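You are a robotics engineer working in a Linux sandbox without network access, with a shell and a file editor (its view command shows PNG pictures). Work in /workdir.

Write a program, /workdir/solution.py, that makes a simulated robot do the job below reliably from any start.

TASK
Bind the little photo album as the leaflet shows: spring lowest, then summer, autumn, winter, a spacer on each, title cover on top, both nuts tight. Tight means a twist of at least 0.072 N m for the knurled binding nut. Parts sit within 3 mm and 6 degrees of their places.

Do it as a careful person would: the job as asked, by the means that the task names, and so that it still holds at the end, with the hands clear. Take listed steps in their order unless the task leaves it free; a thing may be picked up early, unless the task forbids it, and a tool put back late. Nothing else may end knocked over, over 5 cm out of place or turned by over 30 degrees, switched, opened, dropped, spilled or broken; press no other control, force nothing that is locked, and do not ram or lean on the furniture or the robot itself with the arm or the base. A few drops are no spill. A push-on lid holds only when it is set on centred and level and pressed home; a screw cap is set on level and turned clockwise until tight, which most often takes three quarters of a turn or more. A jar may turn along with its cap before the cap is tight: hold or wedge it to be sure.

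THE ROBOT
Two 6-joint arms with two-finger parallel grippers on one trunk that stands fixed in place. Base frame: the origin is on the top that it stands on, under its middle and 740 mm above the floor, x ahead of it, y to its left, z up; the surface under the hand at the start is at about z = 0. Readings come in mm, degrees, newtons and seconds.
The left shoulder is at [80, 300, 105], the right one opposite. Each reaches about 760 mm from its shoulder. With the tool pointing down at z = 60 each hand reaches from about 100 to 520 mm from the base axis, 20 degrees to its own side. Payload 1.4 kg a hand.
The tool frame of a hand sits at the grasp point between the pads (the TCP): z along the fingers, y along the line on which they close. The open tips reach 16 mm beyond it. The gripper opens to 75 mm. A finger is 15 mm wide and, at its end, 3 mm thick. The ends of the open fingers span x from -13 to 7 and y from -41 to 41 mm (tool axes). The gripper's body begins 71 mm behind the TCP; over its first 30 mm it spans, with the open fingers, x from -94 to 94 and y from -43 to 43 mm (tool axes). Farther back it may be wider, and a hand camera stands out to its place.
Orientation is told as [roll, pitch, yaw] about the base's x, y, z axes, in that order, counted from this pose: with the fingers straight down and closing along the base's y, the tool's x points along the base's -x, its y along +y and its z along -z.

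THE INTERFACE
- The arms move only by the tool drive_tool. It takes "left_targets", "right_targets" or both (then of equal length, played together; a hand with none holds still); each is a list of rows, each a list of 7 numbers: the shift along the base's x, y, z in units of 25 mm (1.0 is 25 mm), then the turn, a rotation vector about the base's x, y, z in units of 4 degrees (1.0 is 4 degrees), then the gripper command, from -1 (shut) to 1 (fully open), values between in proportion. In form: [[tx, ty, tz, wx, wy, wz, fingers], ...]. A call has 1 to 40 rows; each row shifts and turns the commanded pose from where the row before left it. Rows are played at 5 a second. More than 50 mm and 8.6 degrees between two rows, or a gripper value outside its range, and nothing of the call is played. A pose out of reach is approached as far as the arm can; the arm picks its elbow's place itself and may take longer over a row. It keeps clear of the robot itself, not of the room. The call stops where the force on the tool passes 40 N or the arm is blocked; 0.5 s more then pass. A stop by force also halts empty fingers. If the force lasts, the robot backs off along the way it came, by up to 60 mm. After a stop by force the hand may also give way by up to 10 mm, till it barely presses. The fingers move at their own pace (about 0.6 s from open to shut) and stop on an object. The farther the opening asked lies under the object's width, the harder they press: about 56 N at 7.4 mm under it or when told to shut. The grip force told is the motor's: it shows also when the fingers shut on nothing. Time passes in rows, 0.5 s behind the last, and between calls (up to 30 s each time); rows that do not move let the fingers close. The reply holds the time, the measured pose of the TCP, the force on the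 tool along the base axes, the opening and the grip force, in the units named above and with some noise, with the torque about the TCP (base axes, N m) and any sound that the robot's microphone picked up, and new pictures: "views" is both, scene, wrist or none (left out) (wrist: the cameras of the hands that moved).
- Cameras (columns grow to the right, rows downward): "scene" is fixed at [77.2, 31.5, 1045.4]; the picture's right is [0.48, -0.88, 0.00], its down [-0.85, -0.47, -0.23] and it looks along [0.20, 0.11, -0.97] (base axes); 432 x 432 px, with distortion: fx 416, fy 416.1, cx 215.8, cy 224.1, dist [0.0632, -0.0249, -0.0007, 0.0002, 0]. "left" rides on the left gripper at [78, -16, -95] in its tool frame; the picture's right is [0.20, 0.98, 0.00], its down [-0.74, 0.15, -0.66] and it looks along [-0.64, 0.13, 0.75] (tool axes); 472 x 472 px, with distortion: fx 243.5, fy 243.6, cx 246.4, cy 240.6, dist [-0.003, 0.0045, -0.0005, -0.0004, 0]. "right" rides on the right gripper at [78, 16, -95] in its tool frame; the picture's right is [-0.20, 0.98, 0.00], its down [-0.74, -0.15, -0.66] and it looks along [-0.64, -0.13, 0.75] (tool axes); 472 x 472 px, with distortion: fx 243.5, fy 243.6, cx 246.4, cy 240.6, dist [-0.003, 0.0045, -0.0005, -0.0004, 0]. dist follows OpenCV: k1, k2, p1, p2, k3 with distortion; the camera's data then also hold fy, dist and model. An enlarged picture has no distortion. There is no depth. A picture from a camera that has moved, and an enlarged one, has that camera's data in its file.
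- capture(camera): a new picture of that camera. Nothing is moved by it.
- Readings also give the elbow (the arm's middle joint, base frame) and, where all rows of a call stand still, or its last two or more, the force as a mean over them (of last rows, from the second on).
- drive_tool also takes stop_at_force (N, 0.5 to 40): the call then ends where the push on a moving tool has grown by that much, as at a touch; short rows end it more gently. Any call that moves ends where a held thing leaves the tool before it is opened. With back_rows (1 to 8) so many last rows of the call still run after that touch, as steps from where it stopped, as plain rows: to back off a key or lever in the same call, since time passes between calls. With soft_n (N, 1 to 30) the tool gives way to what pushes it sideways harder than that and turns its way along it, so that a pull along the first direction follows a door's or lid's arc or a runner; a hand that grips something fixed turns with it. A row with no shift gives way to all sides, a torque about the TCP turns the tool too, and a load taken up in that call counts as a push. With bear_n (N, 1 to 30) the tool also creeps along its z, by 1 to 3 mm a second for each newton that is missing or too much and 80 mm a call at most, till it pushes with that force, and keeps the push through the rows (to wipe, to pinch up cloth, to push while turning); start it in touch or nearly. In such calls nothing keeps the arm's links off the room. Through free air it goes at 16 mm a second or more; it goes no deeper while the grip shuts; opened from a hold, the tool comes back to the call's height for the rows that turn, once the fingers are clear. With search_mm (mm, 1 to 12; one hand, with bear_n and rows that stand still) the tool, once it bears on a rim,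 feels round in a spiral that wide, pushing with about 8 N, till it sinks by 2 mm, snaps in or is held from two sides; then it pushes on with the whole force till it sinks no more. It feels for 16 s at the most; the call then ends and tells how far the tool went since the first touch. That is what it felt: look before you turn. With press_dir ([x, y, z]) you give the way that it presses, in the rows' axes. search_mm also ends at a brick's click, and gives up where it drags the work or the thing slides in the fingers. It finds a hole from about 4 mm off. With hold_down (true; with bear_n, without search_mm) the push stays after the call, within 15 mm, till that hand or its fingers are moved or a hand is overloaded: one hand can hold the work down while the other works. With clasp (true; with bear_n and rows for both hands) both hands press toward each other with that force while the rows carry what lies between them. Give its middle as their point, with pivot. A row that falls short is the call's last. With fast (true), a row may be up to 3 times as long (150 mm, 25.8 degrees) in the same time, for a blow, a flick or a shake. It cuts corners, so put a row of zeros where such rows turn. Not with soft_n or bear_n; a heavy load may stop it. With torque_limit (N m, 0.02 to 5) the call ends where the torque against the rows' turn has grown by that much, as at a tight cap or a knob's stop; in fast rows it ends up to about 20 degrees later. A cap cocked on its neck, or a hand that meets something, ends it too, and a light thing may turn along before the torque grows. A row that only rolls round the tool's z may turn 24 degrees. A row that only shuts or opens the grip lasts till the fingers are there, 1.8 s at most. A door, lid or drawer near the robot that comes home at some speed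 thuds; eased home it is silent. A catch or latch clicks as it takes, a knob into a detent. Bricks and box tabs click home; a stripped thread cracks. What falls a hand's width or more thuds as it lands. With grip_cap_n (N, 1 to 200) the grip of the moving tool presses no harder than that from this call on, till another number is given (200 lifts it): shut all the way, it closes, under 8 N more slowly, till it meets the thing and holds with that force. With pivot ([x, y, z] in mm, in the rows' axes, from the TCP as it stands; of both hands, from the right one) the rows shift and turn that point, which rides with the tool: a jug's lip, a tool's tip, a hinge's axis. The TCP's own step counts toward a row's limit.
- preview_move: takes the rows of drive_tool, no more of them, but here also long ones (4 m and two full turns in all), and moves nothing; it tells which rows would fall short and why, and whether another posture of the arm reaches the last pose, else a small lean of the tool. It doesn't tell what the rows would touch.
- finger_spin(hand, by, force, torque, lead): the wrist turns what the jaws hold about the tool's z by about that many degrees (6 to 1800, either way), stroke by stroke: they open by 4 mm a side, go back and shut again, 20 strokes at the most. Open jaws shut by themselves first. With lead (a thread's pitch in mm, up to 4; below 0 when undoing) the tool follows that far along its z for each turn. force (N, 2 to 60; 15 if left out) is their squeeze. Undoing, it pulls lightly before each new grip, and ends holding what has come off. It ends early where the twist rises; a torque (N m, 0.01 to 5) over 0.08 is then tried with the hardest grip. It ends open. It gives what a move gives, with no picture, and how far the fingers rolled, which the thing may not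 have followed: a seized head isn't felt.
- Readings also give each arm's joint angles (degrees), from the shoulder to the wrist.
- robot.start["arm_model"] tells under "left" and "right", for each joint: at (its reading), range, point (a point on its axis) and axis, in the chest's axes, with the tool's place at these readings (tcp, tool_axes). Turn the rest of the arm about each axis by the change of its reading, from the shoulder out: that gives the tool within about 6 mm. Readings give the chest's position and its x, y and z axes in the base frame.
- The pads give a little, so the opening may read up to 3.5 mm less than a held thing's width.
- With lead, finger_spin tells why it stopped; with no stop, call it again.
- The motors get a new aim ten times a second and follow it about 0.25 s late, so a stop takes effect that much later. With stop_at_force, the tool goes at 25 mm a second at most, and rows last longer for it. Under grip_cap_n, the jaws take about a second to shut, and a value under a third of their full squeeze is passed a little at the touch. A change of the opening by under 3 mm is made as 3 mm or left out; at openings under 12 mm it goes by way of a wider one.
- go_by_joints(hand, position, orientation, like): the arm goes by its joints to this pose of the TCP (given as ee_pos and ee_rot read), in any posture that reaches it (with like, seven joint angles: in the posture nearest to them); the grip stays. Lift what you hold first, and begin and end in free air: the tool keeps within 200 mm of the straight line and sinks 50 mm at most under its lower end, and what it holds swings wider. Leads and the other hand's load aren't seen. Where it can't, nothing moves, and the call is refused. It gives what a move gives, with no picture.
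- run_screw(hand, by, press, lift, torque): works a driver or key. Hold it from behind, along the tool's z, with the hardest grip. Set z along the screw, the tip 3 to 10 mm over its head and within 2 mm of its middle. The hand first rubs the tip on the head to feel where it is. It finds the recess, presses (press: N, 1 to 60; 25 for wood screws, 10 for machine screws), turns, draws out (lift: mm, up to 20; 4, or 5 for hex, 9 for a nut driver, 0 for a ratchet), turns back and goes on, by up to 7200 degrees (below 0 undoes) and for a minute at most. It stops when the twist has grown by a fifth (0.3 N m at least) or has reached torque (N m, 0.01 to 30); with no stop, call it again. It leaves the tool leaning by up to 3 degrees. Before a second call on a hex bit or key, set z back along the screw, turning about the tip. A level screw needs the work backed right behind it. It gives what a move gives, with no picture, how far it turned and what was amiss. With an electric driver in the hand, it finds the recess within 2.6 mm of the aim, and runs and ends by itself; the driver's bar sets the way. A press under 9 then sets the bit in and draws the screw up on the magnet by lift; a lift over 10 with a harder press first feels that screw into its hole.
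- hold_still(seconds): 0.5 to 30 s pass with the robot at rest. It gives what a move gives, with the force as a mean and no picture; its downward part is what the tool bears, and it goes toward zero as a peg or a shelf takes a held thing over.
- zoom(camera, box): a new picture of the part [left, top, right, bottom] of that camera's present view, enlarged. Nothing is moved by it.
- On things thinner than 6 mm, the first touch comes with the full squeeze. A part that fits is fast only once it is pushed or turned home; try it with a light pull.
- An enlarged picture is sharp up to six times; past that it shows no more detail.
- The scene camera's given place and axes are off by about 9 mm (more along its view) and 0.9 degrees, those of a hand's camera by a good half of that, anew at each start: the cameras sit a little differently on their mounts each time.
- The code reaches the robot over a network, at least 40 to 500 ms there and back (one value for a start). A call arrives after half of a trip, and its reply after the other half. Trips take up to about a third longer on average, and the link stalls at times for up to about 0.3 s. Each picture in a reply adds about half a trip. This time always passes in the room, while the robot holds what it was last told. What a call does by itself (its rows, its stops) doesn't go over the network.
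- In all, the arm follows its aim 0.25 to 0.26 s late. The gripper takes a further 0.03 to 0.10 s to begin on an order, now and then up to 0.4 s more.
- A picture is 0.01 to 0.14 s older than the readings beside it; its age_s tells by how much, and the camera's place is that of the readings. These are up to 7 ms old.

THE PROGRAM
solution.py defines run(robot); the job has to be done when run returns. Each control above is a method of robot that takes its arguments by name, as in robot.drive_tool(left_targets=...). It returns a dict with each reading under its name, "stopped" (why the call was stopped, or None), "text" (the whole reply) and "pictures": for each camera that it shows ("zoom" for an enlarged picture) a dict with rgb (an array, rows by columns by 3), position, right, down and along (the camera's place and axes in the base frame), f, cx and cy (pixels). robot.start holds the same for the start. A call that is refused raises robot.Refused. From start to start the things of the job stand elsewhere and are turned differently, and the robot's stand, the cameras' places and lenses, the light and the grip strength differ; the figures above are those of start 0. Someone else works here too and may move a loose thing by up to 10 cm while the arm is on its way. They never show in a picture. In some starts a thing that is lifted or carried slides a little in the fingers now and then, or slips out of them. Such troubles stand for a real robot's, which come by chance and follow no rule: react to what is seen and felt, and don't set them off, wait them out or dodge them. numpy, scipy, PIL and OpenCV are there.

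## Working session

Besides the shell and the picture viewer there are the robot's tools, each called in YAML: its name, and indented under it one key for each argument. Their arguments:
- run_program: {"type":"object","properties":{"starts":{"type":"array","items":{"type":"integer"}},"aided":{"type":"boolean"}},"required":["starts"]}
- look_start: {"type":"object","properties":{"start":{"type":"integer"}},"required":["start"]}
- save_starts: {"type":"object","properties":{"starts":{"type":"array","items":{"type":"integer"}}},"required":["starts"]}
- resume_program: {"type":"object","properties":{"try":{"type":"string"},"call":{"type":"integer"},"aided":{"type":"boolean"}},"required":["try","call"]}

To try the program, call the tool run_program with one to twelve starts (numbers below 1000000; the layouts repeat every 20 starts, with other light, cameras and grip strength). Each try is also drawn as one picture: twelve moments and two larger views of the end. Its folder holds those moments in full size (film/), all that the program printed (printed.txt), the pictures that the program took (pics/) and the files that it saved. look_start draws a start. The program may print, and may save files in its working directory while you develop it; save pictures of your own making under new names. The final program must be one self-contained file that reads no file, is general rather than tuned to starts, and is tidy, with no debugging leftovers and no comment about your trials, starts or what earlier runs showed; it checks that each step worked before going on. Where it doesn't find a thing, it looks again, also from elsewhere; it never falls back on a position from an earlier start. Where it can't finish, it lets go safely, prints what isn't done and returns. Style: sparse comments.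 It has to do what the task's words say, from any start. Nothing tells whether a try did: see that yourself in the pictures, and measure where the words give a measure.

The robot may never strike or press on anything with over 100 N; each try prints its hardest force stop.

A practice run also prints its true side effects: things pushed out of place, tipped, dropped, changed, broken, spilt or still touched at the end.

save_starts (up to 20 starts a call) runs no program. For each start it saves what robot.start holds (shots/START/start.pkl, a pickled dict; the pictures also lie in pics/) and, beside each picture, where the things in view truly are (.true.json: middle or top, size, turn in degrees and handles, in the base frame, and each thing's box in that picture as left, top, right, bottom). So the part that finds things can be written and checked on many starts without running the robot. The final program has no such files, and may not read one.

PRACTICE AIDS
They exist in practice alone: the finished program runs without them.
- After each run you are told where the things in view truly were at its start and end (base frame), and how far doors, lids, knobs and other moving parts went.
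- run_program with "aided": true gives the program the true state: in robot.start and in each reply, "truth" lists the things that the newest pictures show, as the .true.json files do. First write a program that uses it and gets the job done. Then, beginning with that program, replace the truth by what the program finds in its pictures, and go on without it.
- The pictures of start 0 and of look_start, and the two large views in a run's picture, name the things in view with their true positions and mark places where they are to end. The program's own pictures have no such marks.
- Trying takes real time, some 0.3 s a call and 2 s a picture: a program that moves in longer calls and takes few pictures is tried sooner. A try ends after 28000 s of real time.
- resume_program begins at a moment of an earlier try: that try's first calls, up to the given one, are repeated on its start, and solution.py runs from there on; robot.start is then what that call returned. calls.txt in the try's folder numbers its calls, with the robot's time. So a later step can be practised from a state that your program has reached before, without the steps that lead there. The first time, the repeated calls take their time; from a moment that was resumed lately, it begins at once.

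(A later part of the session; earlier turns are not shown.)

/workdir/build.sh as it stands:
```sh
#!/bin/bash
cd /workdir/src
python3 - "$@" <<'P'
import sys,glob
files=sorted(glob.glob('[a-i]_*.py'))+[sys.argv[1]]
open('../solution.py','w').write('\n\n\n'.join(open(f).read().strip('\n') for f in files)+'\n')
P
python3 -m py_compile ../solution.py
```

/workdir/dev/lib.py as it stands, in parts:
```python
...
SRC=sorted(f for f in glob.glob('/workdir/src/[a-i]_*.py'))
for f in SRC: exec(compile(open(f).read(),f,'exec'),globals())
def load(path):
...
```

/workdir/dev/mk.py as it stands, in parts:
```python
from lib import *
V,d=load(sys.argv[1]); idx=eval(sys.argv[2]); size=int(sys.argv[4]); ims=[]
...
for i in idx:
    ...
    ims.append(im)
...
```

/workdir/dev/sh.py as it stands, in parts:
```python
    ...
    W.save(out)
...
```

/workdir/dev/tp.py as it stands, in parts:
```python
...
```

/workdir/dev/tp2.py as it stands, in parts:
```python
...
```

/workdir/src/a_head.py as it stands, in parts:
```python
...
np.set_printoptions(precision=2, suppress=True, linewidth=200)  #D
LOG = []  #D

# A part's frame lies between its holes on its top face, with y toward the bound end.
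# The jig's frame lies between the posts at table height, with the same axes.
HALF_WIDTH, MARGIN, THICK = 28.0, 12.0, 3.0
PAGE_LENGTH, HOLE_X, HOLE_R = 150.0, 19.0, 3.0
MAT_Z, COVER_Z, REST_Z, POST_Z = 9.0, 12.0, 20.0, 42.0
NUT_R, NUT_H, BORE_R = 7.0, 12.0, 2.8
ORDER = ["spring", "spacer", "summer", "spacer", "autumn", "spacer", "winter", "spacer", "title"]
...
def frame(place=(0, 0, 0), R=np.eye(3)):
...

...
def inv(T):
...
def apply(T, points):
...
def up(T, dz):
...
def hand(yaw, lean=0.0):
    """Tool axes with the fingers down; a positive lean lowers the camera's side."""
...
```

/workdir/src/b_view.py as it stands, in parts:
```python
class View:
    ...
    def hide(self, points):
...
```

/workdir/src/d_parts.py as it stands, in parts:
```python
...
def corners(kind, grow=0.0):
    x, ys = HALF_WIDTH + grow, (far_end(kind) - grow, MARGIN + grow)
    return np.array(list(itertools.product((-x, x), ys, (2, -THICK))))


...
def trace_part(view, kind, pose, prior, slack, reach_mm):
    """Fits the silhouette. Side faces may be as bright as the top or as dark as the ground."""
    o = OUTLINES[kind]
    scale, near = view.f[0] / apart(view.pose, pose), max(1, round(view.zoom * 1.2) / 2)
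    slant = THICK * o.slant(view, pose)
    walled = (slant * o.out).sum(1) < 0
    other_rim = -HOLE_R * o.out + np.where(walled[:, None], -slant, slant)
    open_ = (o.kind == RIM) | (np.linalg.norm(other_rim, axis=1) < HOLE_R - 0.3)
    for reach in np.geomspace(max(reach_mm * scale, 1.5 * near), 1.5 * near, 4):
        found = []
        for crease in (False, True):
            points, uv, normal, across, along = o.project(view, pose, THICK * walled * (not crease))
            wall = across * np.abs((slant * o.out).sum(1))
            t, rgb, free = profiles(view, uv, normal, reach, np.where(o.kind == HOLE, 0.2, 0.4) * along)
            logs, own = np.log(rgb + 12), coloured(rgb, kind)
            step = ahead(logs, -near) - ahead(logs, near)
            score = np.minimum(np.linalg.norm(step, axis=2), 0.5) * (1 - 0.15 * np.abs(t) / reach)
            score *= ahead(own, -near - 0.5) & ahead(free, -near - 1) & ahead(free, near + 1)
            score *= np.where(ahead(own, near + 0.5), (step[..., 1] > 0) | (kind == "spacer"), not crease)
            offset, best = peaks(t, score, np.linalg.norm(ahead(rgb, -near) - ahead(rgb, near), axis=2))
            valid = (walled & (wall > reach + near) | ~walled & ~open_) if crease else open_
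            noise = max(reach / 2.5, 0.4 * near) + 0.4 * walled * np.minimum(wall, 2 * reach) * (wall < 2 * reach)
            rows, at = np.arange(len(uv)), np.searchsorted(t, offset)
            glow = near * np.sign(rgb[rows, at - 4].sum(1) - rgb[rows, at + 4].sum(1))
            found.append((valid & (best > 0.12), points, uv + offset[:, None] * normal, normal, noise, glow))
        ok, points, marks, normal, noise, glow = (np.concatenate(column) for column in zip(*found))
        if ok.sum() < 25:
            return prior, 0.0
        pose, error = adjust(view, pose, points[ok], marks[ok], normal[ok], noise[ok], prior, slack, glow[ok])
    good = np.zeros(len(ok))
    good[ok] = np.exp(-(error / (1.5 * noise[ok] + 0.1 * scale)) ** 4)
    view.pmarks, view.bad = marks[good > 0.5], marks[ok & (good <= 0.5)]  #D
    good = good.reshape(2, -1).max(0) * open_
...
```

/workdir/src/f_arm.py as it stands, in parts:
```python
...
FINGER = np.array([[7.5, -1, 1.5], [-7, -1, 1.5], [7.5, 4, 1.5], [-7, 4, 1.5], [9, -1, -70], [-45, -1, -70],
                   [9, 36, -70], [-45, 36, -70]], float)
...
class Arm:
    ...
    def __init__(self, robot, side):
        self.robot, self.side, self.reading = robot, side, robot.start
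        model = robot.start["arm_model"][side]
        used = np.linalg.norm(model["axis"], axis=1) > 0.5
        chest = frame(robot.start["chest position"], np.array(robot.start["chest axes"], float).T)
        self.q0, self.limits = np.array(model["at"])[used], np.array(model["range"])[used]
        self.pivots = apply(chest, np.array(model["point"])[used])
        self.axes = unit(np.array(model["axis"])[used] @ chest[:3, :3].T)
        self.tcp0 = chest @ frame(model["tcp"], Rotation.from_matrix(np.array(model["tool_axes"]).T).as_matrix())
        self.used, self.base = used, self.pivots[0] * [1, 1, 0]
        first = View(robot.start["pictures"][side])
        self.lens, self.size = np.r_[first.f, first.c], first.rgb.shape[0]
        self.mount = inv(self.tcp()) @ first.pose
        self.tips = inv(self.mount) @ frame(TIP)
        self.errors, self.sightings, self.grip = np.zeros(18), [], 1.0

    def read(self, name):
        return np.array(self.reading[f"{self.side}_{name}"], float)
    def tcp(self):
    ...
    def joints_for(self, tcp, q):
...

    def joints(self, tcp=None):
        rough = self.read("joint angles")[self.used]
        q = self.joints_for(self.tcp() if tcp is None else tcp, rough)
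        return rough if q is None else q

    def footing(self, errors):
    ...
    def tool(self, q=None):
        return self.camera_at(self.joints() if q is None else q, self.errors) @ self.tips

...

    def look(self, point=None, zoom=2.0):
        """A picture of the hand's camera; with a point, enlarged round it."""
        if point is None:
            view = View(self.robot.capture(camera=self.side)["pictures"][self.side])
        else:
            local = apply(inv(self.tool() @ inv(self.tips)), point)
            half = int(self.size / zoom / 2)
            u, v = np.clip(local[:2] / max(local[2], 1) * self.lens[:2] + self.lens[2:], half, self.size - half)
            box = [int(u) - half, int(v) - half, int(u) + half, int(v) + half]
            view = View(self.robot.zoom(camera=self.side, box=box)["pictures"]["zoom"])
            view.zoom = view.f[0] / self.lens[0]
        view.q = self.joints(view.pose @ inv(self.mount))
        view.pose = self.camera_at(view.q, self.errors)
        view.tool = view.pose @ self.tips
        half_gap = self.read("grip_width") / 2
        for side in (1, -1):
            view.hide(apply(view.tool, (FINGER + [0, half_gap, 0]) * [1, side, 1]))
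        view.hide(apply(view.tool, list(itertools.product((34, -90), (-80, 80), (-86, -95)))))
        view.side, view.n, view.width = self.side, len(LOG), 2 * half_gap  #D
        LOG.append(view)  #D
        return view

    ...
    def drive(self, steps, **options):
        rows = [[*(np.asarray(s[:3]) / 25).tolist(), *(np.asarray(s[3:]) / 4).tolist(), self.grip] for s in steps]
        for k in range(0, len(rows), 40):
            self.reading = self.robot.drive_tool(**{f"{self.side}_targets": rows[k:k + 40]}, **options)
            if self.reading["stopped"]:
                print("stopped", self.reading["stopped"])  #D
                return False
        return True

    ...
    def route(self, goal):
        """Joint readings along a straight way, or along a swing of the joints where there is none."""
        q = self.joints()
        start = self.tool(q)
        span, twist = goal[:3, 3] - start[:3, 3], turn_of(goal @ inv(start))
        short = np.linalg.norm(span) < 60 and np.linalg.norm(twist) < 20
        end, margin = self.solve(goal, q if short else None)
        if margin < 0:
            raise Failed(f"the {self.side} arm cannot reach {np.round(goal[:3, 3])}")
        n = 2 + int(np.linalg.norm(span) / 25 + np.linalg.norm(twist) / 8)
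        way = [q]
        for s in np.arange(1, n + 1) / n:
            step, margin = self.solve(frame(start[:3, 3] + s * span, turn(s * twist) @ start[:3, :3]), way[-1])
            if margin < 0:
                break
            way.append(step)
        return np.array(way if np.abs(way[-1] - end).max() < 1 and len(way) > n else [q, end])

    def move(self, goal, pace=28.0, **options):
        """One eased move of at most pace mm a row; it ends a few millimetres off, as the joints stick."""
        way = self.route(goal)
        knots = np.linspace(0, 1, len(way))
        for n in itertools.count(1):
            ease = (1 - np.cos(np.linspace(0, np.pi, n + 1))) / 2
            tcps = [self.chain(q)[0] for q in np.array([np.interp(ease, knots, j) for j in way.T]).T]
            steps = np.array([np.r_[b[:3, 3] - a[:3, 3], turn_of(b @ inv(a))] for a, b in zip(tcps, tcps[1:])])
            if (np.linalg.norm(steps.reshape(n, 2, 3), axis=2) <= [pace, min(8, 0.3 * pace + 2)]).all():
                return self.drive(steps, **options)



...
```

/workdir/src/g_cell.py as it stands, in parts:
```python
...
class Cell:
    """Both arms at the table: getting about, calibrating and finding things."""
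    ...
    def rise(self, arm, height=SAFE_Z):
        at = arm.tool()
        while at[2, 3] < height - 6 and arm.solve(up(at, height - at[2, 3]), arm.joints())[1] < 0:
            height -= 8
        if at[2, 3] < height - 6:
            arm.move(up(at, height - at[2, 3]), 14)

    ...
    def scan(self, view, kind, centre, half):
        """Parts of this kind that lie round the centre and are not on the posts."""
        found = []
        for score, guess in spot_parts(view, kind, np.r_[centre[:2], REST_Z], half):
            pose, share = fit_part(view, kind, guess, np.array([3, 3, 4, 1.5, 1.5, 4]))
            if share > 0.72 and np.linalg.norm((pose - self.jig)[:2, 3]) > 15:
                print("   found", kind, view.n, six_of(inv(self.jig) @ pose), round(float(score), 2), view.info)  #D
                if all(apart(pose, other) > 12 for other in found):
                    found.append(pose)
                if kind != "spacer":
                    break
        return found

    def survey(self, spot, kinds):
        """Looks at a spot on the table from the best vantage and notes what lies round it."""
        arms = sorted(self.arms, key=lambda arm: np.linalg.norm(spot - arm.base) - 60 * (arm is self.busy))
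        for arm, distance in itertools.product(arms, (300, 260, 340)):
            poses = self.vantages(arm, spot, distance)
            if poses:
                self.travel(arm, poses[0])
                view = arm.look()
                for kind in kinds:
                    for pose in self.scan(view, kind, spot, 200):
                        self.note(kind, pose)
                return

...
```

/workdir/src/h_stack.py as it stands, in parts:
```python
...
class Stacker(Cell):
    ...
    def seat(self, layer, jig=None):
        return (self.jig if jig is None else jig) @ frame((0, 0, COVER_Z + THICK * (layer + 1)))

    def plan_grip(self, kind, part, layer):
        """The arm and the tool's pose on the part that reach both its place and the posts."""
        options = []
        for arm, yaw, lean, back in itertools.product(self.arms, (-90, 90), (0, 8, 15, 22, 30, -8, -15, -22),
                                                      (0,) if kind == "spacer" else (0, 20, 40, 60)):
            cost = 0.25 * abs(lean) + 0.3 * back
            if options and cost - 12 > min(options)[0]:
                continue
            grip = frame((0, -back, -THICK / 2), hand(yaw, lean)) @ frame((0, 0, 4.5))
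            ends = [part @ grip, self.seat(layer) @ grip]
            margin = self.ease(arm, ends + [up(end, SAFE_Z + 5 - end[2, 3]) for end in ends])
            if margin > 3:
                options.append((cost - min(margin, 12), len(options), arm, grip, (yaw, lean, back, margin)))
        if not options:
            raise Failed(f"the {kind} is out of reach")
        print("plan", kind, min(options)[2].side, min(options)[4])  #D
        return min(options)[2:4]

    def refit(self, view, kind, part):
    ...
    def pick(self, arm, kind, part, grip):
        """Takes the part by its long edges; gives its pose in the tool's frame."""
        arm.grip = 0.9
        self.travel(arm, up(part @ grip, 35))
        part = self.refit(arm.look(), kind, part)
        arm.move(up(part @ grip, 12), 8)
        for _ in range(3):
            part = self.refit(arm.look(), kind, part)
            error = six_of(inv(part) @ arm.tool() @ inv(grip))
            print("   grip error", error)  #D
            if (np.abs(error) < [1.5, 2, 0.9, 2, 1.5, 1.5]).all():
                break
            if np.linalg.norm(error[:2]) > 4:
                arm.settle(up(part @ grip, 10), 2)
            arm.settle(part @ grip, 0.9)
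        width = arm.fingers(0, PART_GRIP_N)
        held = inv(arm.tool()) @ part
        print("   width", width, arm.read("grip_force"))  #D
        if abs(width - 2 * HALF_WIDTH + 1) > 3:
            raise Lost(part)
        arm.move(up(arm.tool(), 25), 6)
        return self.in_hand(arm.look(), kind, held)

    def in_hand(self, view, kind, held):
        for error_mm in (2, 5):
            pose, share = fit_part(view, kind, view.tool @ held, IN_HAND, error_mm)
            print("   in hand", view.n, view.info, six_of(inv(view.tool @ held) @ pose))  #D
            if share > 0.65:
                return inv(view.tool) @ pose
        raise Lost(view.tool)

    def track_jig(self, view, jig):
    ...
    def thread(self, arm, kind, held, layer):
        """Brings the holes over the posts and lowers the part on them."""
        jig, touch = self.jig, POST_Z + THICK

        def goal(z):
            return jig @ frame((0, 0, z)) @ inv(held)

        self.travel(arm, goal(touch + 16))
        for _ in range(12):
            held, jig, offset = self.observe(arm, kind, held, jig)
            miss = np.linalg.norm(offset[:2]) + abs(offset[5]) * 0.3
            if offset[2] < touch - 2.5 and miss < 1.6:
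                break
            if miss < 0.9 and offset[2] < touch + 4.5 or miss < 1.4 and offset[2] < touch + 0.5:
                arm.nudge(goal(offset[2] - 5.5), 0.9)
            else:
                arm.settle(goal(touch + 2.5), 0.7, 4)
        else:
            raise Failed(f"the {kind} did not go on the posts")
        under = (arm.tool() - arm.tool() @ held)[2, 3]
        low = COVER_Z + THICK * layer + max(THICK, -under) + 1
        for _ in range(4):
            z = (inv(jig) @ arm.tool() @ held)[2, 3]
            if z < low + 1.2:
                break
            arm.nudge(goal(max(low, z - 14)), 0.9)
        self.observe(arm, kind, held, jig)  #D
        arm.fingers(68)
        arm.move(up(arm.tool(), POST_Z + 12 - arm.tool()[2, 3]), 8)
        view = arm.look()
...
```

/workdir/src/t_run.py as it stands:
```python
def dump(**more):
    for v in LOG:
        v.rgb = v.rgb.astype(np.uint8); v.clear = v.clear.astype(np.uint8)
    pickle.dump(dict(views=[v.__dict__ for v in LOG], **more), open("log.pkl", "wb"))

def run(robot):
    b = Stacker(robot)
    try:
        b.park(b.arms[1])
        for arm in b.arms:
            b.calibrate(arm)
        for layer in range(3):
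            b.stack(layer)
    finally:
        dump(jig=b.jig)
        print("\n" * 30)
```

```bash
cd /workdir/src; python3 - <<'E'
s=open('a_head.py').read()
s=s.replace('HALF_WIDTH, MARGIN, THICK = 28.0, 12.0, 3.0','HALF_WIDTH, MARGIN = 28.0, 12.0\nTHICK = {"spring": 1.5, "summer": 1.5, "autumn": 1.5, "winter": 1.5, "spacer": 3.0, "title": 3.0}')
s=s.replace('REST_Z, POST_Z = 9.0, 12.0, 20.0, 42.0','REST_Z, POST_Z = 9.0, 12.0, 17.0, 42.0')
open('a_head.py','w').write(s)
s=open('d_parts.py').read()
s=s.replace('(2, -THICK)','(3, -THICK[kind])').replace('slant = THICK * o','slant = THICK[kind] * o').replace('THICK * walled','THICK[kind] * walled')
open('d_parts.py','w').write(s)
s=open('g_cell.py').read()
s=s.replace('np.r_[centre[:2], REST_Z]','np.r_[centre[:2], REST_Z + THICK[kind]]')
open('g_cell.py','w').write(s)
s=open('h_stack.py').read()
s=s.replace('COVER_Z + THICK * (layer + 1)','COVER_Z + sum(THICK[kind] for kind in ORDER[:layer + 1])')
s=s.replace('-THICK / 2), hand(yaw, lean)) @ frame((0, 0, 4.5))','-THICK[kind] / 2), hand(yaw, lean)) @ frame((0, 0, 3.5))')
s=s.replace('POST_Z + THICK\n','POST_Z + THICK[kind]\n')
s=s.replace('''        under = (arm.tool() - arm.tool() @ held)[2, 3]
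        low = COVER_Z + THICK * layer + max(THICK, -under) + 1
''','''        tips = apply(inv(held), [[6, 0, 0], [-6, 0, 0]])[:, 2].min()
        low = self.seat(layer)[2, 3] + max(0, -tips - THICK[kind]) + 0.5
''')
s=s.replace('''        part = self.refit(arm.look(), kind, part)
        arm.move(up(part @ grip, 12), 8)
        for _ in range(3):
            part = self.refit(arm.look(), kind, part)''','''        part = self.refit(arm.look(), kind, part)
        arm.move(up(part @ grip, 10), 8)
        for _ in range(4):
            part = self.refit(arm.look(part[:3, 3]), kind, part)''')
s=s.replace('return self.in_hand(arm.look(), kind, held)','return self.in_hand(arm, kind, held)')
s=s.replace('''    def in_hand(self, view, kind, held):
''','''    def in_hand(self, arm, kind, held):
        view = arm.look((arm.tool() @ held)[:3, 3])
''')
s=s.replace('''        view = arm.look()
        held = self.in_hand(view, kind, held)
''','''        held, view = self.in_hand(arm, kind, held), arm.look()
''')
s=s.replace('''        view = arm.look()
        jig = self.track_jig(view, jig)
        pose, share''','''        jig = self.track_jig(arm.look(), jig)
        view = arm.look(self.seat(layer, jig)[:3, 3])
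        pose, share''')
open('h_stack.py','w').write(s)
E
cd ..; python3 dev/tp2.py; python3 dev/tp.py | awk '$5>0.6' | cut -c1-120 | awk '{print $1,$2,$3,$4,$5,$0~/FALSE/?"F":""}' | tr '\n' ';'
```

```text
28 ([0.93, 1.0, 0.78], 0.07) [ 0.07 -1.6   0.3  -0.58  0.1   0.06  0.91  0.1 ] [0.01 0.04 0.03 0.08 0.04 0.   0.01 0.07]
29 ([0.95, 0.99, 0.72], 0.08) [ 0.27 -1.64  0.57 -0.48  0.09  0.11  0.88  0.18] [0.   0.01 0.01 0.01 0.03 0.   0.   0.01]
30 ([0.88, 1.0, 0.72], 0.12) [ 0.77 -1.83  0.36 -0.62  0.02  0.13  0.86  0.18] [0.   0.04 0.02 0.02 0.02 0.   0.01 0.01]
31 ([0.93, 1.0, 0.72], 0.12) [ 1.82 -0.76  0.22 -0.55  0.12  0.26  0.86  0.18] [0.   0.03 0.02 0.01 0.03 0.   0.02 0.01]
32 ([0.96, 1.0, 0.71], 0.13) [ 0.57 -0.92 -1.44  0.94 -1.5  -0.8   0.87  0.18] [0.01 0.06 0.03 0.01 0.04 0.   0.01 0.01]
33 ([0.95, 1.0, 0.8], 0.11) [ 0.49 -0.94 -1.46  0.85 -1.41 -0.74  0.92  0.03] [0.01 0.08 0.04 0.03 0.05 0.   0.01 0.  ]
([151, 135], [67, 42], 0.98, 0.09) [-2.16 -0.18 63.49 -0.01  0.09 -0.19]
34 ([0.9, 1.0, 0.78], 0.11) [ 0.52 -1.18 -1.61  0.7  -1.38 -0.76  0.89  0.18] [0.01 0.16 0.09 0.1  0.02 0.   0.01 0.  ]
([134, 122], [60, 45], 0.98, 0.11) [-1.33  0.93 46.72 -0.46  1.3   0.13]
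0 1 spacer 3.12 0.97 ;0 1 spacer 3.09 1.0 ;0 1 spacer 2.99 0.96 ;0 1 spacer 2.69 0.99 ;0 3 spacer 3.01 0.99 ;0 3 spacer 2.89 1.0 ;0 3 spacer 2.34 1.0 ;0 13 summer 3.37 0.92 ;0 13 winter 3.38 0.95 ;0 13 title 3.37 0.96 ;0 13 title 2.57 0.63 ;0 13 spacer 2.65 1.0 ;0 27 spring 3.36 1.0 ;0 27 autumn 3.33 0.97 ;0 27 spacer 2.28 0.99 ;2 3 spacer 3.04 0.99 F;2 3 spacer 2.91 0.98 F;2 15 summer 3.38 0.84 ;2 15 winter 3.39 0.97 ;2 15 title 3.39 0.98 ;2 15 spacer 2.28 0.69 F;2 15 spacer 2.14 0.73 F;2 16 summer 3.36 0.87 ;2 16 winter 3.39 1.0 ;2 16 spacer 2.33 0.65 ;2 30 spring 3.35 0.89 ;2 30 autumn 2.26 0.95 ;2 31 spring 3.38 0.9 ;2 31 autumn 3.34 0.89 ;2 31 spacer 2.61 1.0 ;4 1 spring 2.61 0.83 F;4 1 spacer 3.06 1.0 ;4 1 spacer 3.05 0.98 ;4 1 spacer 3.05 0.98 ;4 1 spacer 2.36 0.86 ;4 3 spring 2.01 1.0 ;4 3 autumn 2.58 1.0 ;4 3 spacer 3.08 0.99 ;4 3 spacer 3.0 1.0 ;4 13 summer 3.31 0.96 ;4 13 winter 3.39 1.0 ;4 13 title 3.38 0.92 ;4 13 spacer 2.14 0.68 F;4 13 spacer 2.04 0.72 F;4 14 summer 3.37 0.78 ;4 14 winter 3.39 1.0 ;4 14 spacer 2.74 1.0 ;4 28 spring 3.39 0.91 ;4 28 autumn 2.99 0.85 ;4 29 spring 3.37 0.9 ;4 29 autumn 3.37 0.96 ;5 3 autumn 2.22 0.78 ;5 3 spacer 3.09 0.99 ;5 3 spacer 3.02 0.98 ;5 3 spacer 2.99 0.99 ;5 3 spacer 2.63 1.0 ;5 15 summer 2.19 0.84 ;5 15 winter 3.31 0.97 ;5 15 title 3.38 0.98 ;5 16 summer 3.39 0.87 ;5 16 winter 3.33 0.99 ;5 16 title 1.88 0.98 ;5 16 spacer 2.57 0.99 ;5 16 spacer 1.82 0.66 F;5 30 spring 3.38 0.95 ;5 30 autumn 3.33 0.9 ;5 30 spacer 2.8 1.0 ;
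```

```bash
cd /workdir; sed -i 's/range(3):\n            b.stack/XX/; s/for layer in range(3):/for layer in range(9):/' src/t_run.py; sed -i 's/if share > 0.72 and np.linalg/if share > (0.82 if kind == "spacer" else 0.72) and np.linalg/' src/g_cell.py; sed -i 's/print("\\n" \* 30)/print((" " * 100 + "\\n") * 25)/' src/t_run.py; ./build.sh t_run.py
```

```text
(no output)
```

run_program:
  starts: [0]

```text
start 0: the program crashed; ended at 179 s after 96 calls; force stops 0; side effects: book spring is still touched; picture: runs/010_start0/film.png
truly, at the start (base frame, mm): green album page middle [319.0, -167.0, 20.0], turned -92.0 degrees; spacer strip middle [417.0, 200.0, 19.0], turned -90.0 degrees; yellow album page middle [459.0, 411.0, 20.0], turned -83.0 degrees; spacer strip middle [417.0, 142.0, 19.0], turned -90.0 degrees; orange album page middle [406.0, -171.0, 20.0], turned -92.0 degrees; spacer strip middle [417.0, 84.0, 19.0], turned -90.0 degrees; blue album page middle [373.0, 401.0, 20.0], turned -83.0 degrees; spacer strip middle [417.0, 26.0, 19.0], turned -90.0 degrees; title cover middle [287.0, 391.0, 19.0], turned -83.0 degrees; knurled binding nut middle [232.0, -114.0, 15.0], turned 55.0 degrees; knurled binding nut middle [218.0, -219.0, 15.0], turned 35.0 degrees; blue craft board middle [319.0, -167.0, 9.0], turned -92.0 degrees; blue craft board middle [373.0, 401.0, 9.0], turned -83.0 degrees; blue craft board middle [342.0, 113.0, 9.0], turned -90.0 degrees; back cover middle [302.0, 113.0, 26.0], turned -90.0 degrees; leaflet middle [606.0, 106.0, 133.0], turned -90.0 degrees
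truly, at the end (base frame, mm): green album page middle [301.0, 116.0, 46.0], turned -90.0 degrees; spacer strip middle [417.0, 200.0, 19.0], turned -90.0 degrees; yellow album page middle [459.0, 411.0, 20.0], turned -83.0 degrees; spacer strip middle [417.0, 142.0, 19.0], turned -90.0 degrees; orange album page middle [406.0, -171.0, 20.0], turned -92.0 degrees; spacer strip middle [417.0, 84.0, 19.0], turned -90.0 degrees; blue album page middle [373.0, 401.0, 20.0], turned -83.0 degrees; spacer strip middle [417.0, 26.0, 19.0], turned -90.0 degrees; title cover middle [287.0, 391.0, 19.0], turned -83.0 degrees; knurled binding nut middle [232.0, -114.0, 15.0], turned 55.0 degrees; knurled binding nut middle [218.0, -219.0, 15.0], turned 35.0 degrees; back cover middle [302.0, 113.0, 26.0], turned -90.0 degrees; blue craft board middle [342.0, 113.0, 9.0], turned -90.0 degrees; blue craft board middle [373.0, 401.0, 9.0], turned -83.0 degrees; blue craft board middle [319.0, -167.0, 9.0], turned -92.0 degrees; leaflet middle [606.0, 106.0, 133.0], turned -90.0 degrees
        
                                                                                                    
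                                                                                                    
                                                                                                    
                                                                                                    
                                                                                                    
                                                                                                    
                                                                                                    
                                                                                                    
                                                                                                    
                                                                                                    
                                                                                                    
                                                                                                    
                                                                                                    
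                                                                                                    
                                                                                                    
                                                                                                    
                                                                                                    
                                                                                                    

Traceback (most recent call last):
  File "solution.py", line 977, in run
    b.stack(layer)
    ~~~~~~~^^^^^^^
  File "solution.py", line 957, in stack
    return self.thread(arm, kind, self.pick(arm, kind, part, grip), layer)
           ~~~~~~~~~~~^^^^^^^^^^^^^^^^^^^^^^^^^^^^^^^^^^^^^^^^^^^^^^^^^^^^
  File "solution.py", line 932, in thread
    raise Failed(f"the {kind} did not go on the posts")
<run_path>.Failed: the spring did not go on the posts
```

```bash
cd /workdir; sed -n '/^plan/,$p' runs/010_start0/printed.txt | grep -v "^ *$\|   jig" | head -70 | cut -c1-130
```

```text
plan spring left (-90, 22, 0, np.float64(20.327439503598356))
   refit 28 ([0.94, 1.0, 0.87], 0.08) [-1.82 -1.63  3.62 -0.27 -0.04 -0.36]
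   refit 29 ([1.0, 1.0, 0.72], 0.11) [ 0.44 -0.19 -0.44  0.11 -0.36  0.14]
   grip error [-0.51 -0.43  9.58  0.03  0.31 -0.25]
      settle [-0.57 -0.28  9.58] [ 0.06  0.3  -0.25]
      settle [-0.63 -1.35  4.52] [-0.16  0.14 -0.38]
      settle [-0.58 -0.23  1.1 ] [-0.05  0.22 -0.32]
      settle [-0.52  0.14 -0.69] [-0.16  0.14 -0.28]
   refit 30 ([1.0, 1.0, 0.72], 0.11) [ 0.31  0.54 -0.13 -0.    0.06  0.09]
   grip error [-0.83 -0.41 -0.56 -0.17  0.07 -0.37]
   width 55.8 14.0
   in hand 31 ([1.0, 1.0, 0.72], 0.13) [-1.36 -2.17  0.24 -0.16 -0.09  1.14]
   in hand 32 ([1.0, 0.98, 0.73], 0.07) [ 0.01 -0.11 -0.07  0.1  -0.01  0.01]
   offset [-1.87  1.19 62.31  0.03 -0.06  0.09] [-0.5  0.4  1.3]
      settle [-0.95 -0.02 16.66] [-0.01 -0.12  0.09]
      settle [-0.68  0.28  2.95] [-0.01 -0.12  0.19]
      settle [ 0.01 -0.04  0.35] [ 0.   -0.03  0.15]
   in hand 34 ([0.97, 0.64, 0.84], 0.2) [ 0.05 -0.73 -0.41 -0.66  0.07 -0.06]
   offset [-1.14  0.2  45.5  -0.58  0.1   0.05] [-0.1  0.2  0.3]
      settle [ 0.05 -1.02 -0.3 ] [-0.64  0.08  0.07]
      settle [-0.05 -1.1  -0.3 ] [-0.54  0.07  0.07]
      settle [-0.86 -0.41 -0.93] [-0.23  0.23  0.01]
      settle [-0.45  0.08 -0.83] [-0.32  0.24  0.  ]
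   in hand 36 ([0.91, 0.61, 0.85], 0.18) [-0.05 -0.07 -0.04 -0.02 -0.14  0.03]
   offset [-1.06  1.81 44.97 -0.08 -0.01  0.14] [ 1.5 -0.5  0.8]
      settle [-0.05  0.33 -0.55] [-0.06 -0.06  0.11]
   in hand 38 ([0.89, 0.63, 0.86], 0.16) [-0.    0.02  0.02  0.01  0.04  0.01]
   offset [-1.06  1.84 45.   -0.08  0.03  0.16] [ 1.5 -0.5  0.8]
      settle [ 0.04  0.36 -0.52] [-0.05 -0.01  0.13]
   in hand 40 ([0.91, 0.63, 0.86], 0.16) [-0.    0.01 -0.    0.02 -0.02  0.  ]
   offset [-1.08  1.87 45.   -0.08  0.    0.16] [ 1.5 -0.5  0.8]
      settle [ 0.02  0.4  -0.52] [-0.05 -0.04  0.13]
   in hand 42 ([0.91, 0.63, 0.86], 0.14) [-0.   -0.02 -0.01 -0.01  0.01  0.01]
   offset [-1.1   1.81 44.98 -0.06  0.01  0.16] [ 1.5 -0.5  0.8]
      settle [ 0.    0.33 -0.54] [-0.04 -0.03  0.13]
   in hand 44 ([0.88, 0.63, 0.86], 0.16) [ 0.02 -0.02 -0.02 -0.01  0.02 -0.02]
   offset [-1.08  1.79 44.94 -0.07  0.03  0.14] [ 1.5 -0.5  0.8]
      settle [ 0.02  0.31 -0.57] [-0.05 -0.01  0.11]
   in hand 46 ([0.84, 0.63, 0.84], 0.16) [ 0.01  0.    0.02  0.02 -0.01 -0.03]
   offset [-1.06  1.82 44.99 -0.06  0.02  0.1 ] [ 1.5 -0.5  0.8]
      settle [ 0.04  0.34 -0.52] [-0.04 -0.02  0.08]
   in hand 48 ([0.85, 0.64, 0.86], 0.16) [-0.04 -0.03 -0.03  0.   -0.05  0.06]
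   offset [-1.1   1.8  44.98 -0.06 -0.03  0.17] [ 1.5 -0.5  0.8]
      settle [-0.    0.32 -0.54] [-0.04 -0.07  0.14]
   in hand 50 ([0.83, 0.61, 0.86], 0.16) [ 0.01  0.05  0.03  0.01  0.03 -0.01]
   offset [-1.1   1.83 44.99 -0.03 -0.01  0.16] [ 1.5 -0.5  0.8]
      settle [-0.    0.35 -0.52] [-0.01 -0.04  0.13]
   in hand 52 ([0.87, 0.63, 0.83], 0.17) [ 0.02 -0.04 -0.03 -0.   -0.   -0.05]
   offset [-1.09  1.77 44.95 -0.04 -0.01  0.11] [ 1.5 -0.5  0.8]
      settle [ 0.01  0.29 -0.56] [-0.02 -0.05  0.08]
   in hand 54 ([0.88, 0.63, 0.86], 0.17) [-0.01  0.01 -0.01  0.    0.02  0.02]
   offset [-1.1   1.79 44.96 -0.05  0.01  0.12] [ 1.5 -0.5  0.8]
      settle [-0.    0.31 -0.55] [-0.03 -0.02  0.1 ]
Traceback (most recent call last):
  File "solution.py", line 977, in run
    b.stack(layer)
    ~~~~~~~^^^^^^^
  File "solution.py", line 957, in stack
    return self.thread(arm, kind, self.pick(arm, kind, part, grip), layer)
           ~~~~~~~~~~~^^^^^^^^^^^^^^^^^^^^^^^^^^^^^^^^^^^^^^^^^^^^^^^^^^^^
  File "solution.py", line 932, in thread
    raise Failed(f"the {kind} did not go on the posts")
<run_path>.Failed: the spring did not go on the posts
```

```bash
cd /workdir; python3 dev/mk.py runs/010_start0/log.pkl "[31,32,36]" 3 530
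```

```text
(no output)
```

View /workdir/m1.png

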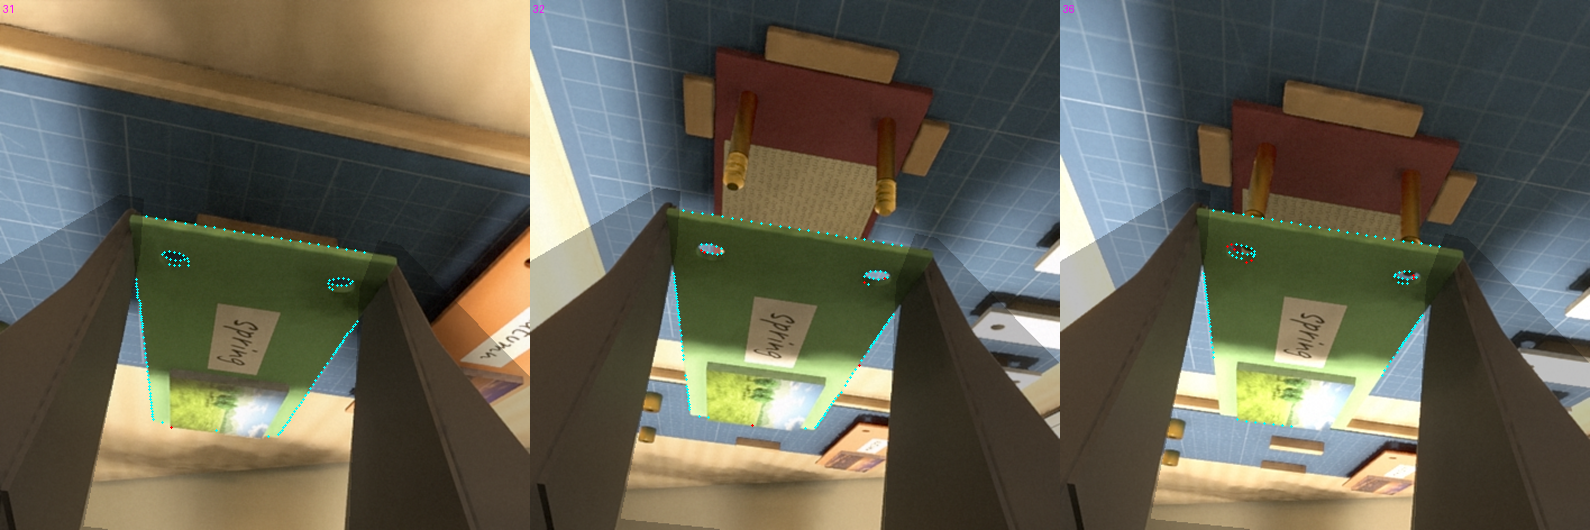

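```bash
cd /workdir/src; python3 - <<'E'
s=open('a_head.py').read()
s=s.replace('LOG = []  #D','''LOG = []  #D
TRACE = open("trace.txt", "w", buffering=1) if __name__ != "lib" else None  #D
say = print  #D
def print(*a): say(*a, file=TRACE)  #D''')
open('a_head.py','w').write(s)
s=open('f_arm.py').read()
s=s.replace('''    def look(self, point=None, zoom=2.0):
        """A picture of the hand's camera; with a point, enlarged round it."""''','''    def look(self, point=None, zoom=2.0, between=False):
        """A picture of the hand's camera, enlarged round a point. The fingers hide nothing between them."""''')
s=s.replace('''        for side in (1, -1):
            view.hide(apply(view.tool, (FINGER''','''        for side in () if between else (1, -1):
            view.hide(apply(view.tool, (FINGER''')
open('f_arm.py','w').write(s)
s=open('h_stack.py').read()
s=s.replace('arm.look(part[:3, 3])','arm.look(part[:3, 3], between=True)').replace('arm.look((arm.tool() @ held)[:3, 3])','arm.look((arm.tool() @ held)[:3, 3], between=True)')
open('h_stack.py','w').write(s)
s=open('d_parts.py').read()
s=s.replace('''            glow = near * np.sign(rgb[rows, at - 4].sum(1) - rgb[rows, at + 4].sum(1))
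''','''            inner, outer = rgb[rows, at - 4], rgb[rows, at + 4]
            glow = near * np.sign(inner.sum(1) - outer.sum(1))
            noise *= np.where(np.maximum(inner, outer)[:, 1] > 250, 2.5, 1)
''')
open('d_parts.py','w').write(s)
E
cat > t_exp3.py <<'E'
def run(robot):
    b = Cell(robot)
    arm = b.arms[0]
    arm.move(frame((300, 150, 80), hand(-90, 15)))
    rng = np.random.default_rng(1)
    for k in range(16):
        d = [(2, 0, 0), (2, 0, 0), (0, 2, 0), (0, 2, 0), (0, 0, -4), (0, 0, -4), (.5, 0, 0), (0, -.5, 0)][k % 8]
        p0 = arm.tcp()[:3, 3]
        n = 1 if k < 8 else 4
        arm.drive([np.r_[d, 0, 0, 0] / n] * n)
        out = [arm.tcp()[:3, 3] - p0]
        for _ in range(4):
            arm.reading = robot.hold_still(seconds=0.5)
            out.append(arm.tcp()[:3, 3] - p0)
        print(d, n, *out)
E
../build.sh t_exp3.py
```

```text
(no output)
```

run_program:
  starts: [0]

```text
start 0: the program ran to its end; ended at 115 s after 81 calls; force stops 0; side effects: none; picture: runs/011_start0/film.png
truly, at the start (base frame, mm): green album page middle [319.0, -167.0, 20.0], turned -92.0 degrees; spacer strip middle [417.0, 200.0, 19.0], turned -90.0 degrees; yellow album page middle [459.0, 411.0, 20.0], turned -83.0 degrees; spacer strip middle [417.0, 142.0, 19.0], turned -90.0 degrees; orange album page middle [406.0, -171.0, 20.0], turned -92.0 degrees; spacer strip middle [417.0, 84.0, 19.0], turned -90.0 degrees; blue album page middle [373.0, 401.0, 20.0], turned -83.0 degrees; spacer strip middle [417.0, 26.0, 19.0], turned -90.0 degrees; title cover middle [287.0, 391.0, 19.0], turned -83.0 degrees; knurled binding nut middle [232.0, -114.0, 15.0], turned 55.0 degrees; knurled binding nut middle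 [218.0, -219.0, 15.0], turned 35.0 degrees; blue craft board middle [319.0, -167.0, 9.0], turned -92.0 degrees; blue craft board middle [373.0, 401.0, 9.0], turned -83.0 degrees; blue craft board middle [342.0, 113.0, 9.0], turned -90.0 degrees; back cover middle [302.0, 113.0, 26.0], turned -90.0 degrees; leaflet middle [606.0, 106.0, 133.0], turned -90.0 degrees
truly, at the end (base frame, mm): green album page middle [319.0, -167.0, 20.0], turned -92.0 degrees; spacer strip middle [417.0, 200.0, 19.0], turned -90.0 degrees; yellow album page middle [459.0, 411.0, 20.0], turned -83.0 degrees; spacer strip middle [417.0, 142.0, 19.0], turned -90.0 degrees; orange album page middle [406.0, -171.0, 20.0], turned -92.0 degrees; spacer strip middle [417.0, 84.0, 19.0], turned -90.0 degrees; blue album page middle [373.0, 401.0, 20.0], turned -83.0 degrees; spacer strip middle [417.0, 26.0, 19.0], turned -90.0 degrees; title cover middle [287.0, 391.0, 19.0], turned -83.0 degrees; knurled binding nut middle [232.0, -114.0, 15.0], turned 55.0 degrees; knurled binding nut middle [218.0, -219.0, 15.0], turned 35.0 degrees; back cover middle [302.0, 113.0, 26.0], turned -90.0 degrees; blue craft board middle [342.0, 113.0, 9.0], turned -90.0 degrees; blue craft board middle [319.0, -167.0, 9.0], turned -92.0 degrees; blue craft board middle [373.0, 401.0, 9.0], turned -83.0 degrees; leaflet middle [606.0, 106.0, 133.0], turned -90.0 degrees
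```

```bash
cd /workdir; cat runs/011_start0/trace.txt
```

```text
(2, 0, 0) 1 [ 0.3  0.3 -0.1] [0.3 0.3 0. ] [0.4 0.3 0. ] [0.4 0.2 0. ] [0.4 0.2 0. ]
(2, 0, 0) 1 [ 1.7  0.1 -0.5] [ 1.7  0.  -0.5] [ 1.7  0.  -0.5] [ 1.8  0.  -0.4] [ 1.8  0.  -0.4]
(0, 2, 0) 1 [0.7 0.8 0. ] [0.7 0.7 0. ] [0.7 0.7 0. ] [0.8 0.7 0. ] [0.8 0.7 0.1]
(0, 2, 0) 1 [0.9 1.5 0.2] [0.9 1.5 0.2] [0.8 1.5 0.2] [0.8 1.5 0.2] [0.8 1.5 0.1]
(0, 0, -4) 1 [ 0.2  0.6 -2.6] [ 0.2  0.6 -2.5] [ 0.2  0.6 -2.6] [ 0.2  0.6 -2.6] [ 0.2  0.6 -2.6]
(0, 0, -4) 1 [-0.3  0.2 -3.8] [-0.3  0.3 -3.8] [-0.3  0.3 -3.9] [-0.3  0.3 -3.9] [-0.3  0.3 -3.9]
(0.5, 0, 0) 1 [-0.1  0.   0. ] [-0.1  0.   0. ] [-0.1  0.  -0.1] [-0.1  0.  -0.1] [-0.1  0.  -0.1]
(0, -0.5, 0) 1 [ 0.3 -0.3 -0.7] [ 0.3 -0.3 -0.6] [ 0.3 -0.3 -0.6] [ 0.3 -0.3 -0.6] [ 0.4 -0.3 -0.6]
(2, 0, 0) 4 [ 0.2  0.5 -0.7] [ 0.2  0.5 -0.7] [ 0.3  0.5 -0.7] [ 0.3  0.5 -0.7] [ 0.4  0.5 -0.7]
(2, 0, 0) 4 [ 1.5 -0.2  0. ] [ 1.6 -0.2  0. ] [ 1.6 -0.2  0.1] [ 1.6 -0.2  0.1] [ 1.7 -0.3  0.1]
(0, 2, 0) 4 [1.6 2.1 0. ] [1.5 1.9 0. ] [1.5 1.9 0. ] [1.5 1.9 0. ] [1.5 1.9 0. ]
(0, 2, 0) 4 [ 0.6  0.9 -0.1] [ 0.6  0.9 -0.1] [ 0.6  0.9 -0.1] [ 0.6  0.9 -0.1] [ 0.6  1.  -0.1]
(0, 0, -4) 4 [ 0.1  0.1 -2.7] [-0.2  0.9 -3. ] [-0.2  0.9 -3.1] [-0.2  0.9 -3.1] [-0.2  0.9 -3.1]
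(0, 0, -4) 4 [ 0.6 -0.3 -3.1] [ 0.6 -0.3 -3.2] [ 0.5 -0.2 -3.2] [ 0.5 -0.2 -3.2] [ 0.5 -0.2 -3.3]
(0.5, 0, 0) 4 [0. 0. 0.] [0. 0. 0.] [-0.1  0.1 -0.1] [-0.1  0.1 -0.1] [-0.1  0.1 -0.1]
(0, -0.5, 0) 4 [-0.1 -0.3  0. ] [-0.2 -0.3  0. ] [-0.2 -0.3 -0.1] [-0.2 -0.3 -0.1] [-0.2 -0.3 -0.1]
```

```bash
cd /workdir/src; python3 - <<'E'
s=open('f_arm.py').read()
s=s.replace('''        self.errors, self.sightings, self.grip = np.zeros(18), [], 1.0
''','''        self.errors, self.sightings, self.grip = np.zeros(18), [], 1.0
        self.take(robot.start)
''')
s=s.replace('''    def joints(self, tcp=None):
        rough = self.read("joint angles")[self.used]
        q = self.joints_for(self.tcp() if tcp is None else tcp, rough)
        return rough if q is None else q
''','''    def joints(self, tcp):
        rough = self.read("joint angles")[self.used]
        q = self.joints_for(tcp, rough)
        return rough if q is None else q

    def take(self, reading):
        self.reading = reading
        self.q = self.joints(self.tcp())
        return not reading.get("stopped")
''')
s=s.replace('self.joints() if q is None else q','self.q if q is None else q')
s=s.replace('view.q = self.joints(view.pose @ inv(self.mount))','view.q = self.q = self.joints(view.pose @ inv(self.mount))')
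s=s.replace('''            self.reading = self.robot.drive_tool(**{f"{self.side}_targets": rows[k:k + 40]}, **options)
            if self.reading["stopped"]:
''','''            if not self.take(self.robot.drive_tool(**{f"{self.side}_targets": rows[k:k + 40]}, **options)):
''')
s=s.replace('''        q = self.joints()
        start = self.tool(q)''','''        q, start = self.q, self.tool()''')
s=s.replace('return self.drive(steps, **options)','return self.drive(np.r_[steps, np.zeros((2, 6))], **options)')
open('f_arm.py','w').write(s)
s=open('g_cell.py').read()
s=s.replace('arm.joints()','arm.q')
open('g_cell.py','w').write(s)
s=open('t_run.py').read()
s=s.replace('        print((" " * 100 + "\\n") * 25)\n','')
open('t_run.py','w').write(s)
E
sed -i 's/^for f in SRC: exec/__name__="lib"\nfor f in SRC: exec/' ../dev/lib.py; echo 'print=say' >> ../dev/lib.py; grep -n "joints()" *.py | grep -v "^t_"; ../build.sh t_run.py
```

```text
(no output)
```

run_program:
  starts: [0]

```text
start 0: the program crashed; ended at 292 s after 120 calls; force stops 0; side effects: none; picture: runs/012_start0/film.png
truly, at the start (base frame, mm): green album page middle [319.0, -167.0, 20.0], turned -92.0 degrees; spacer strip middle [417.0, 200.0, 19.0], turned -90.0 degrees; yellow album page middle [459.0, 411.0, 20.0], turned -83.0 degrees; spacer strip middle [417.0, 142.0, 19.0], turned -90.0 degrees; orange album page middle [406.0, -171.0, 20.0], turned -92.0 degrees; spacer strip middle [417.0, 84.0, 19.0], turned -90.0 degrees; blue album page middle [373.0, 401.0, 20.0], turned -83.0 degrees; spacer strip middle [417.0, 26.0, 19.0], turned -90.0 degrees; title cover middle [287.0, 391.0, 19.0], turned -83.0 degrees; knurled binding nut middle [232.0, -114.0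, 15.0], turned 55.0 degrees; knurled binding nut middle [218.0, -219.0, 15.0], turned 35.0 degrees; blue craft board middle [319.0, -167.0, 9.0], turned -92.0 degrees; blue craft board middle [373.0, 401.0, 9.0], turned -83.0 degrees; blue craft board middle [342.0, 113.0, 9.0], turned -90.0 degrees; back cover middle [302.0, 113.0, 26.0], turned -90.0 degrees; leaflet middle [606.0, 106.0, 133.0], turned -90.0 degrees
truly, at the end (base frame, mm): green album page middle [302.0, 114.0, 15.0], turned -90.0 degrees; spacer strip middle [417.0, 200.0, 19.0], turned -90.0 degrees; yellow album page middle [459.0, 411.0, 20.0], turned -83.0 degrees; spacer strip middle [417.0, 142.0, 19.0], turned -90.0 degrees; orange album page middle [406.0, -171.0, 20.0], turned -92.0 degrees; spacer strip middle [417.0, 84.0, 19.0], turned -90.0 degrees; blue album page middle [373.0, 401.0, 20.0], turned -83.0 degrees; spacer strip middle [417.0, 26.0, 19.0], turned -90.0 degrees; title cover middle [287.0, 391.0, 19.0], turned -83.0 degrees; knurled binding nut middle [232.0, -114.0, 15.0], turned 55.0 degrees; knurled binding nut middle [218.0, -219.0, 15.0], turned 35.0 degrees; blue craft board middle [319.0, -167.0, 9.0], turned -92.0 degrees; blue craft board middle [373.0, 401.0, 9.0], turned -83.0 degrees; back cover middle [302.0, 113.0, 26.0], turned -90.0 degrees; blue craft board middle [342.0, 113.0, 9.0], turned -90.0 degrees
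Traceback (most recent call last):
  File "solution.py", line 986, in run
    b.stack(layer)
    ~~~~~~~^^^^^^^
  File "solution.py", line 960, in stack
    part = self.locate(kind, set(ORDER[layer:]), near)
  File "solution.py", line 824, in locate
    raise Failed(f"no {kind} was found")
<run_path>.Failed: no spring was found
```

```bash
cd /workdir; sed -n '/^plan/,$p' runs/012_start0/trace.txt | grep -v "settle\|   jig\|refit\|found" | head -90 | cut -c1-130
```

```text
plan spring left (-90, 22, 0, np.float64(20.592366711823246))
   grip error [ 0.63 -0.4  13.02 -0.26  0.11 -0.21]
   grip error [-1.19  0.9  -1.18  0.05 -0.05 -0.28]
   grip error [-1.03  0.56 -0.08 -0.01 -0.05 -0.29]
   width 55.8 14.8
   in hand 32 ([1.0, 0.96, 0.74], 0.12) [ 0.36 -1.55  0.15 -0.23  0.04  0.47]
   in hand 33 ([1.0, 0.89, 0.74], 0.09) [-0.03 -0.18 -0.11  0.05 -0.07  0.03]
   offset [-2.96  1.83 61.67  0.09 -0.04  0.15] [ 0.4 -0.7  0.5]
   in hand 35 ([0.98, 0.66, 0.84], 0.16) [-0.01 -0.4  -0.21 -0.58  0.01  0.02]
   offset [-1.27  1.18 45.75 -0.43  0.09  0.18] [ 0.2  0.2 -0.2]
   in hand 37 ([0.9, 0.67, 0.84], 0.19) [-0.02 -0.02 -0.02 -0.02 -0.09  0.07]
   offset [-0.77  0.96 45.35 -0.48 -0.03  0.25] [-0.1  0.3 -0.5]
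   in hand 39 ([0.99, 0.69, 0.83], 0.19) [ 0.03  0.11  0.07  0.08  0.1  -0.05]
   offset [-0.29  0.71 46.49 -0.14 -0.02  0.01] [ 0.5 -0.4  0.1]
   in hand 41 ([0.97, 0.67, 0.84], 0.22) [-0.01 -0.18 -0.12 -0.05  0.03 -0.  ]
   offset [-0.75  0.68 43.35 -0.23 -0.05  0.07] [-0.2 -0.2 -0.1]
   in hand 43 ([0.24, 0.67, 0.82], 0.18) [-0.04 -0.04  0.01 -0.05 -0.07  0.05]
   in hand 43 ([0.24, 0.66, 0.82], 0.17) [-0.06 -0.11 -0.03 -0.08 -0.11  0.08]
LOST spring
```

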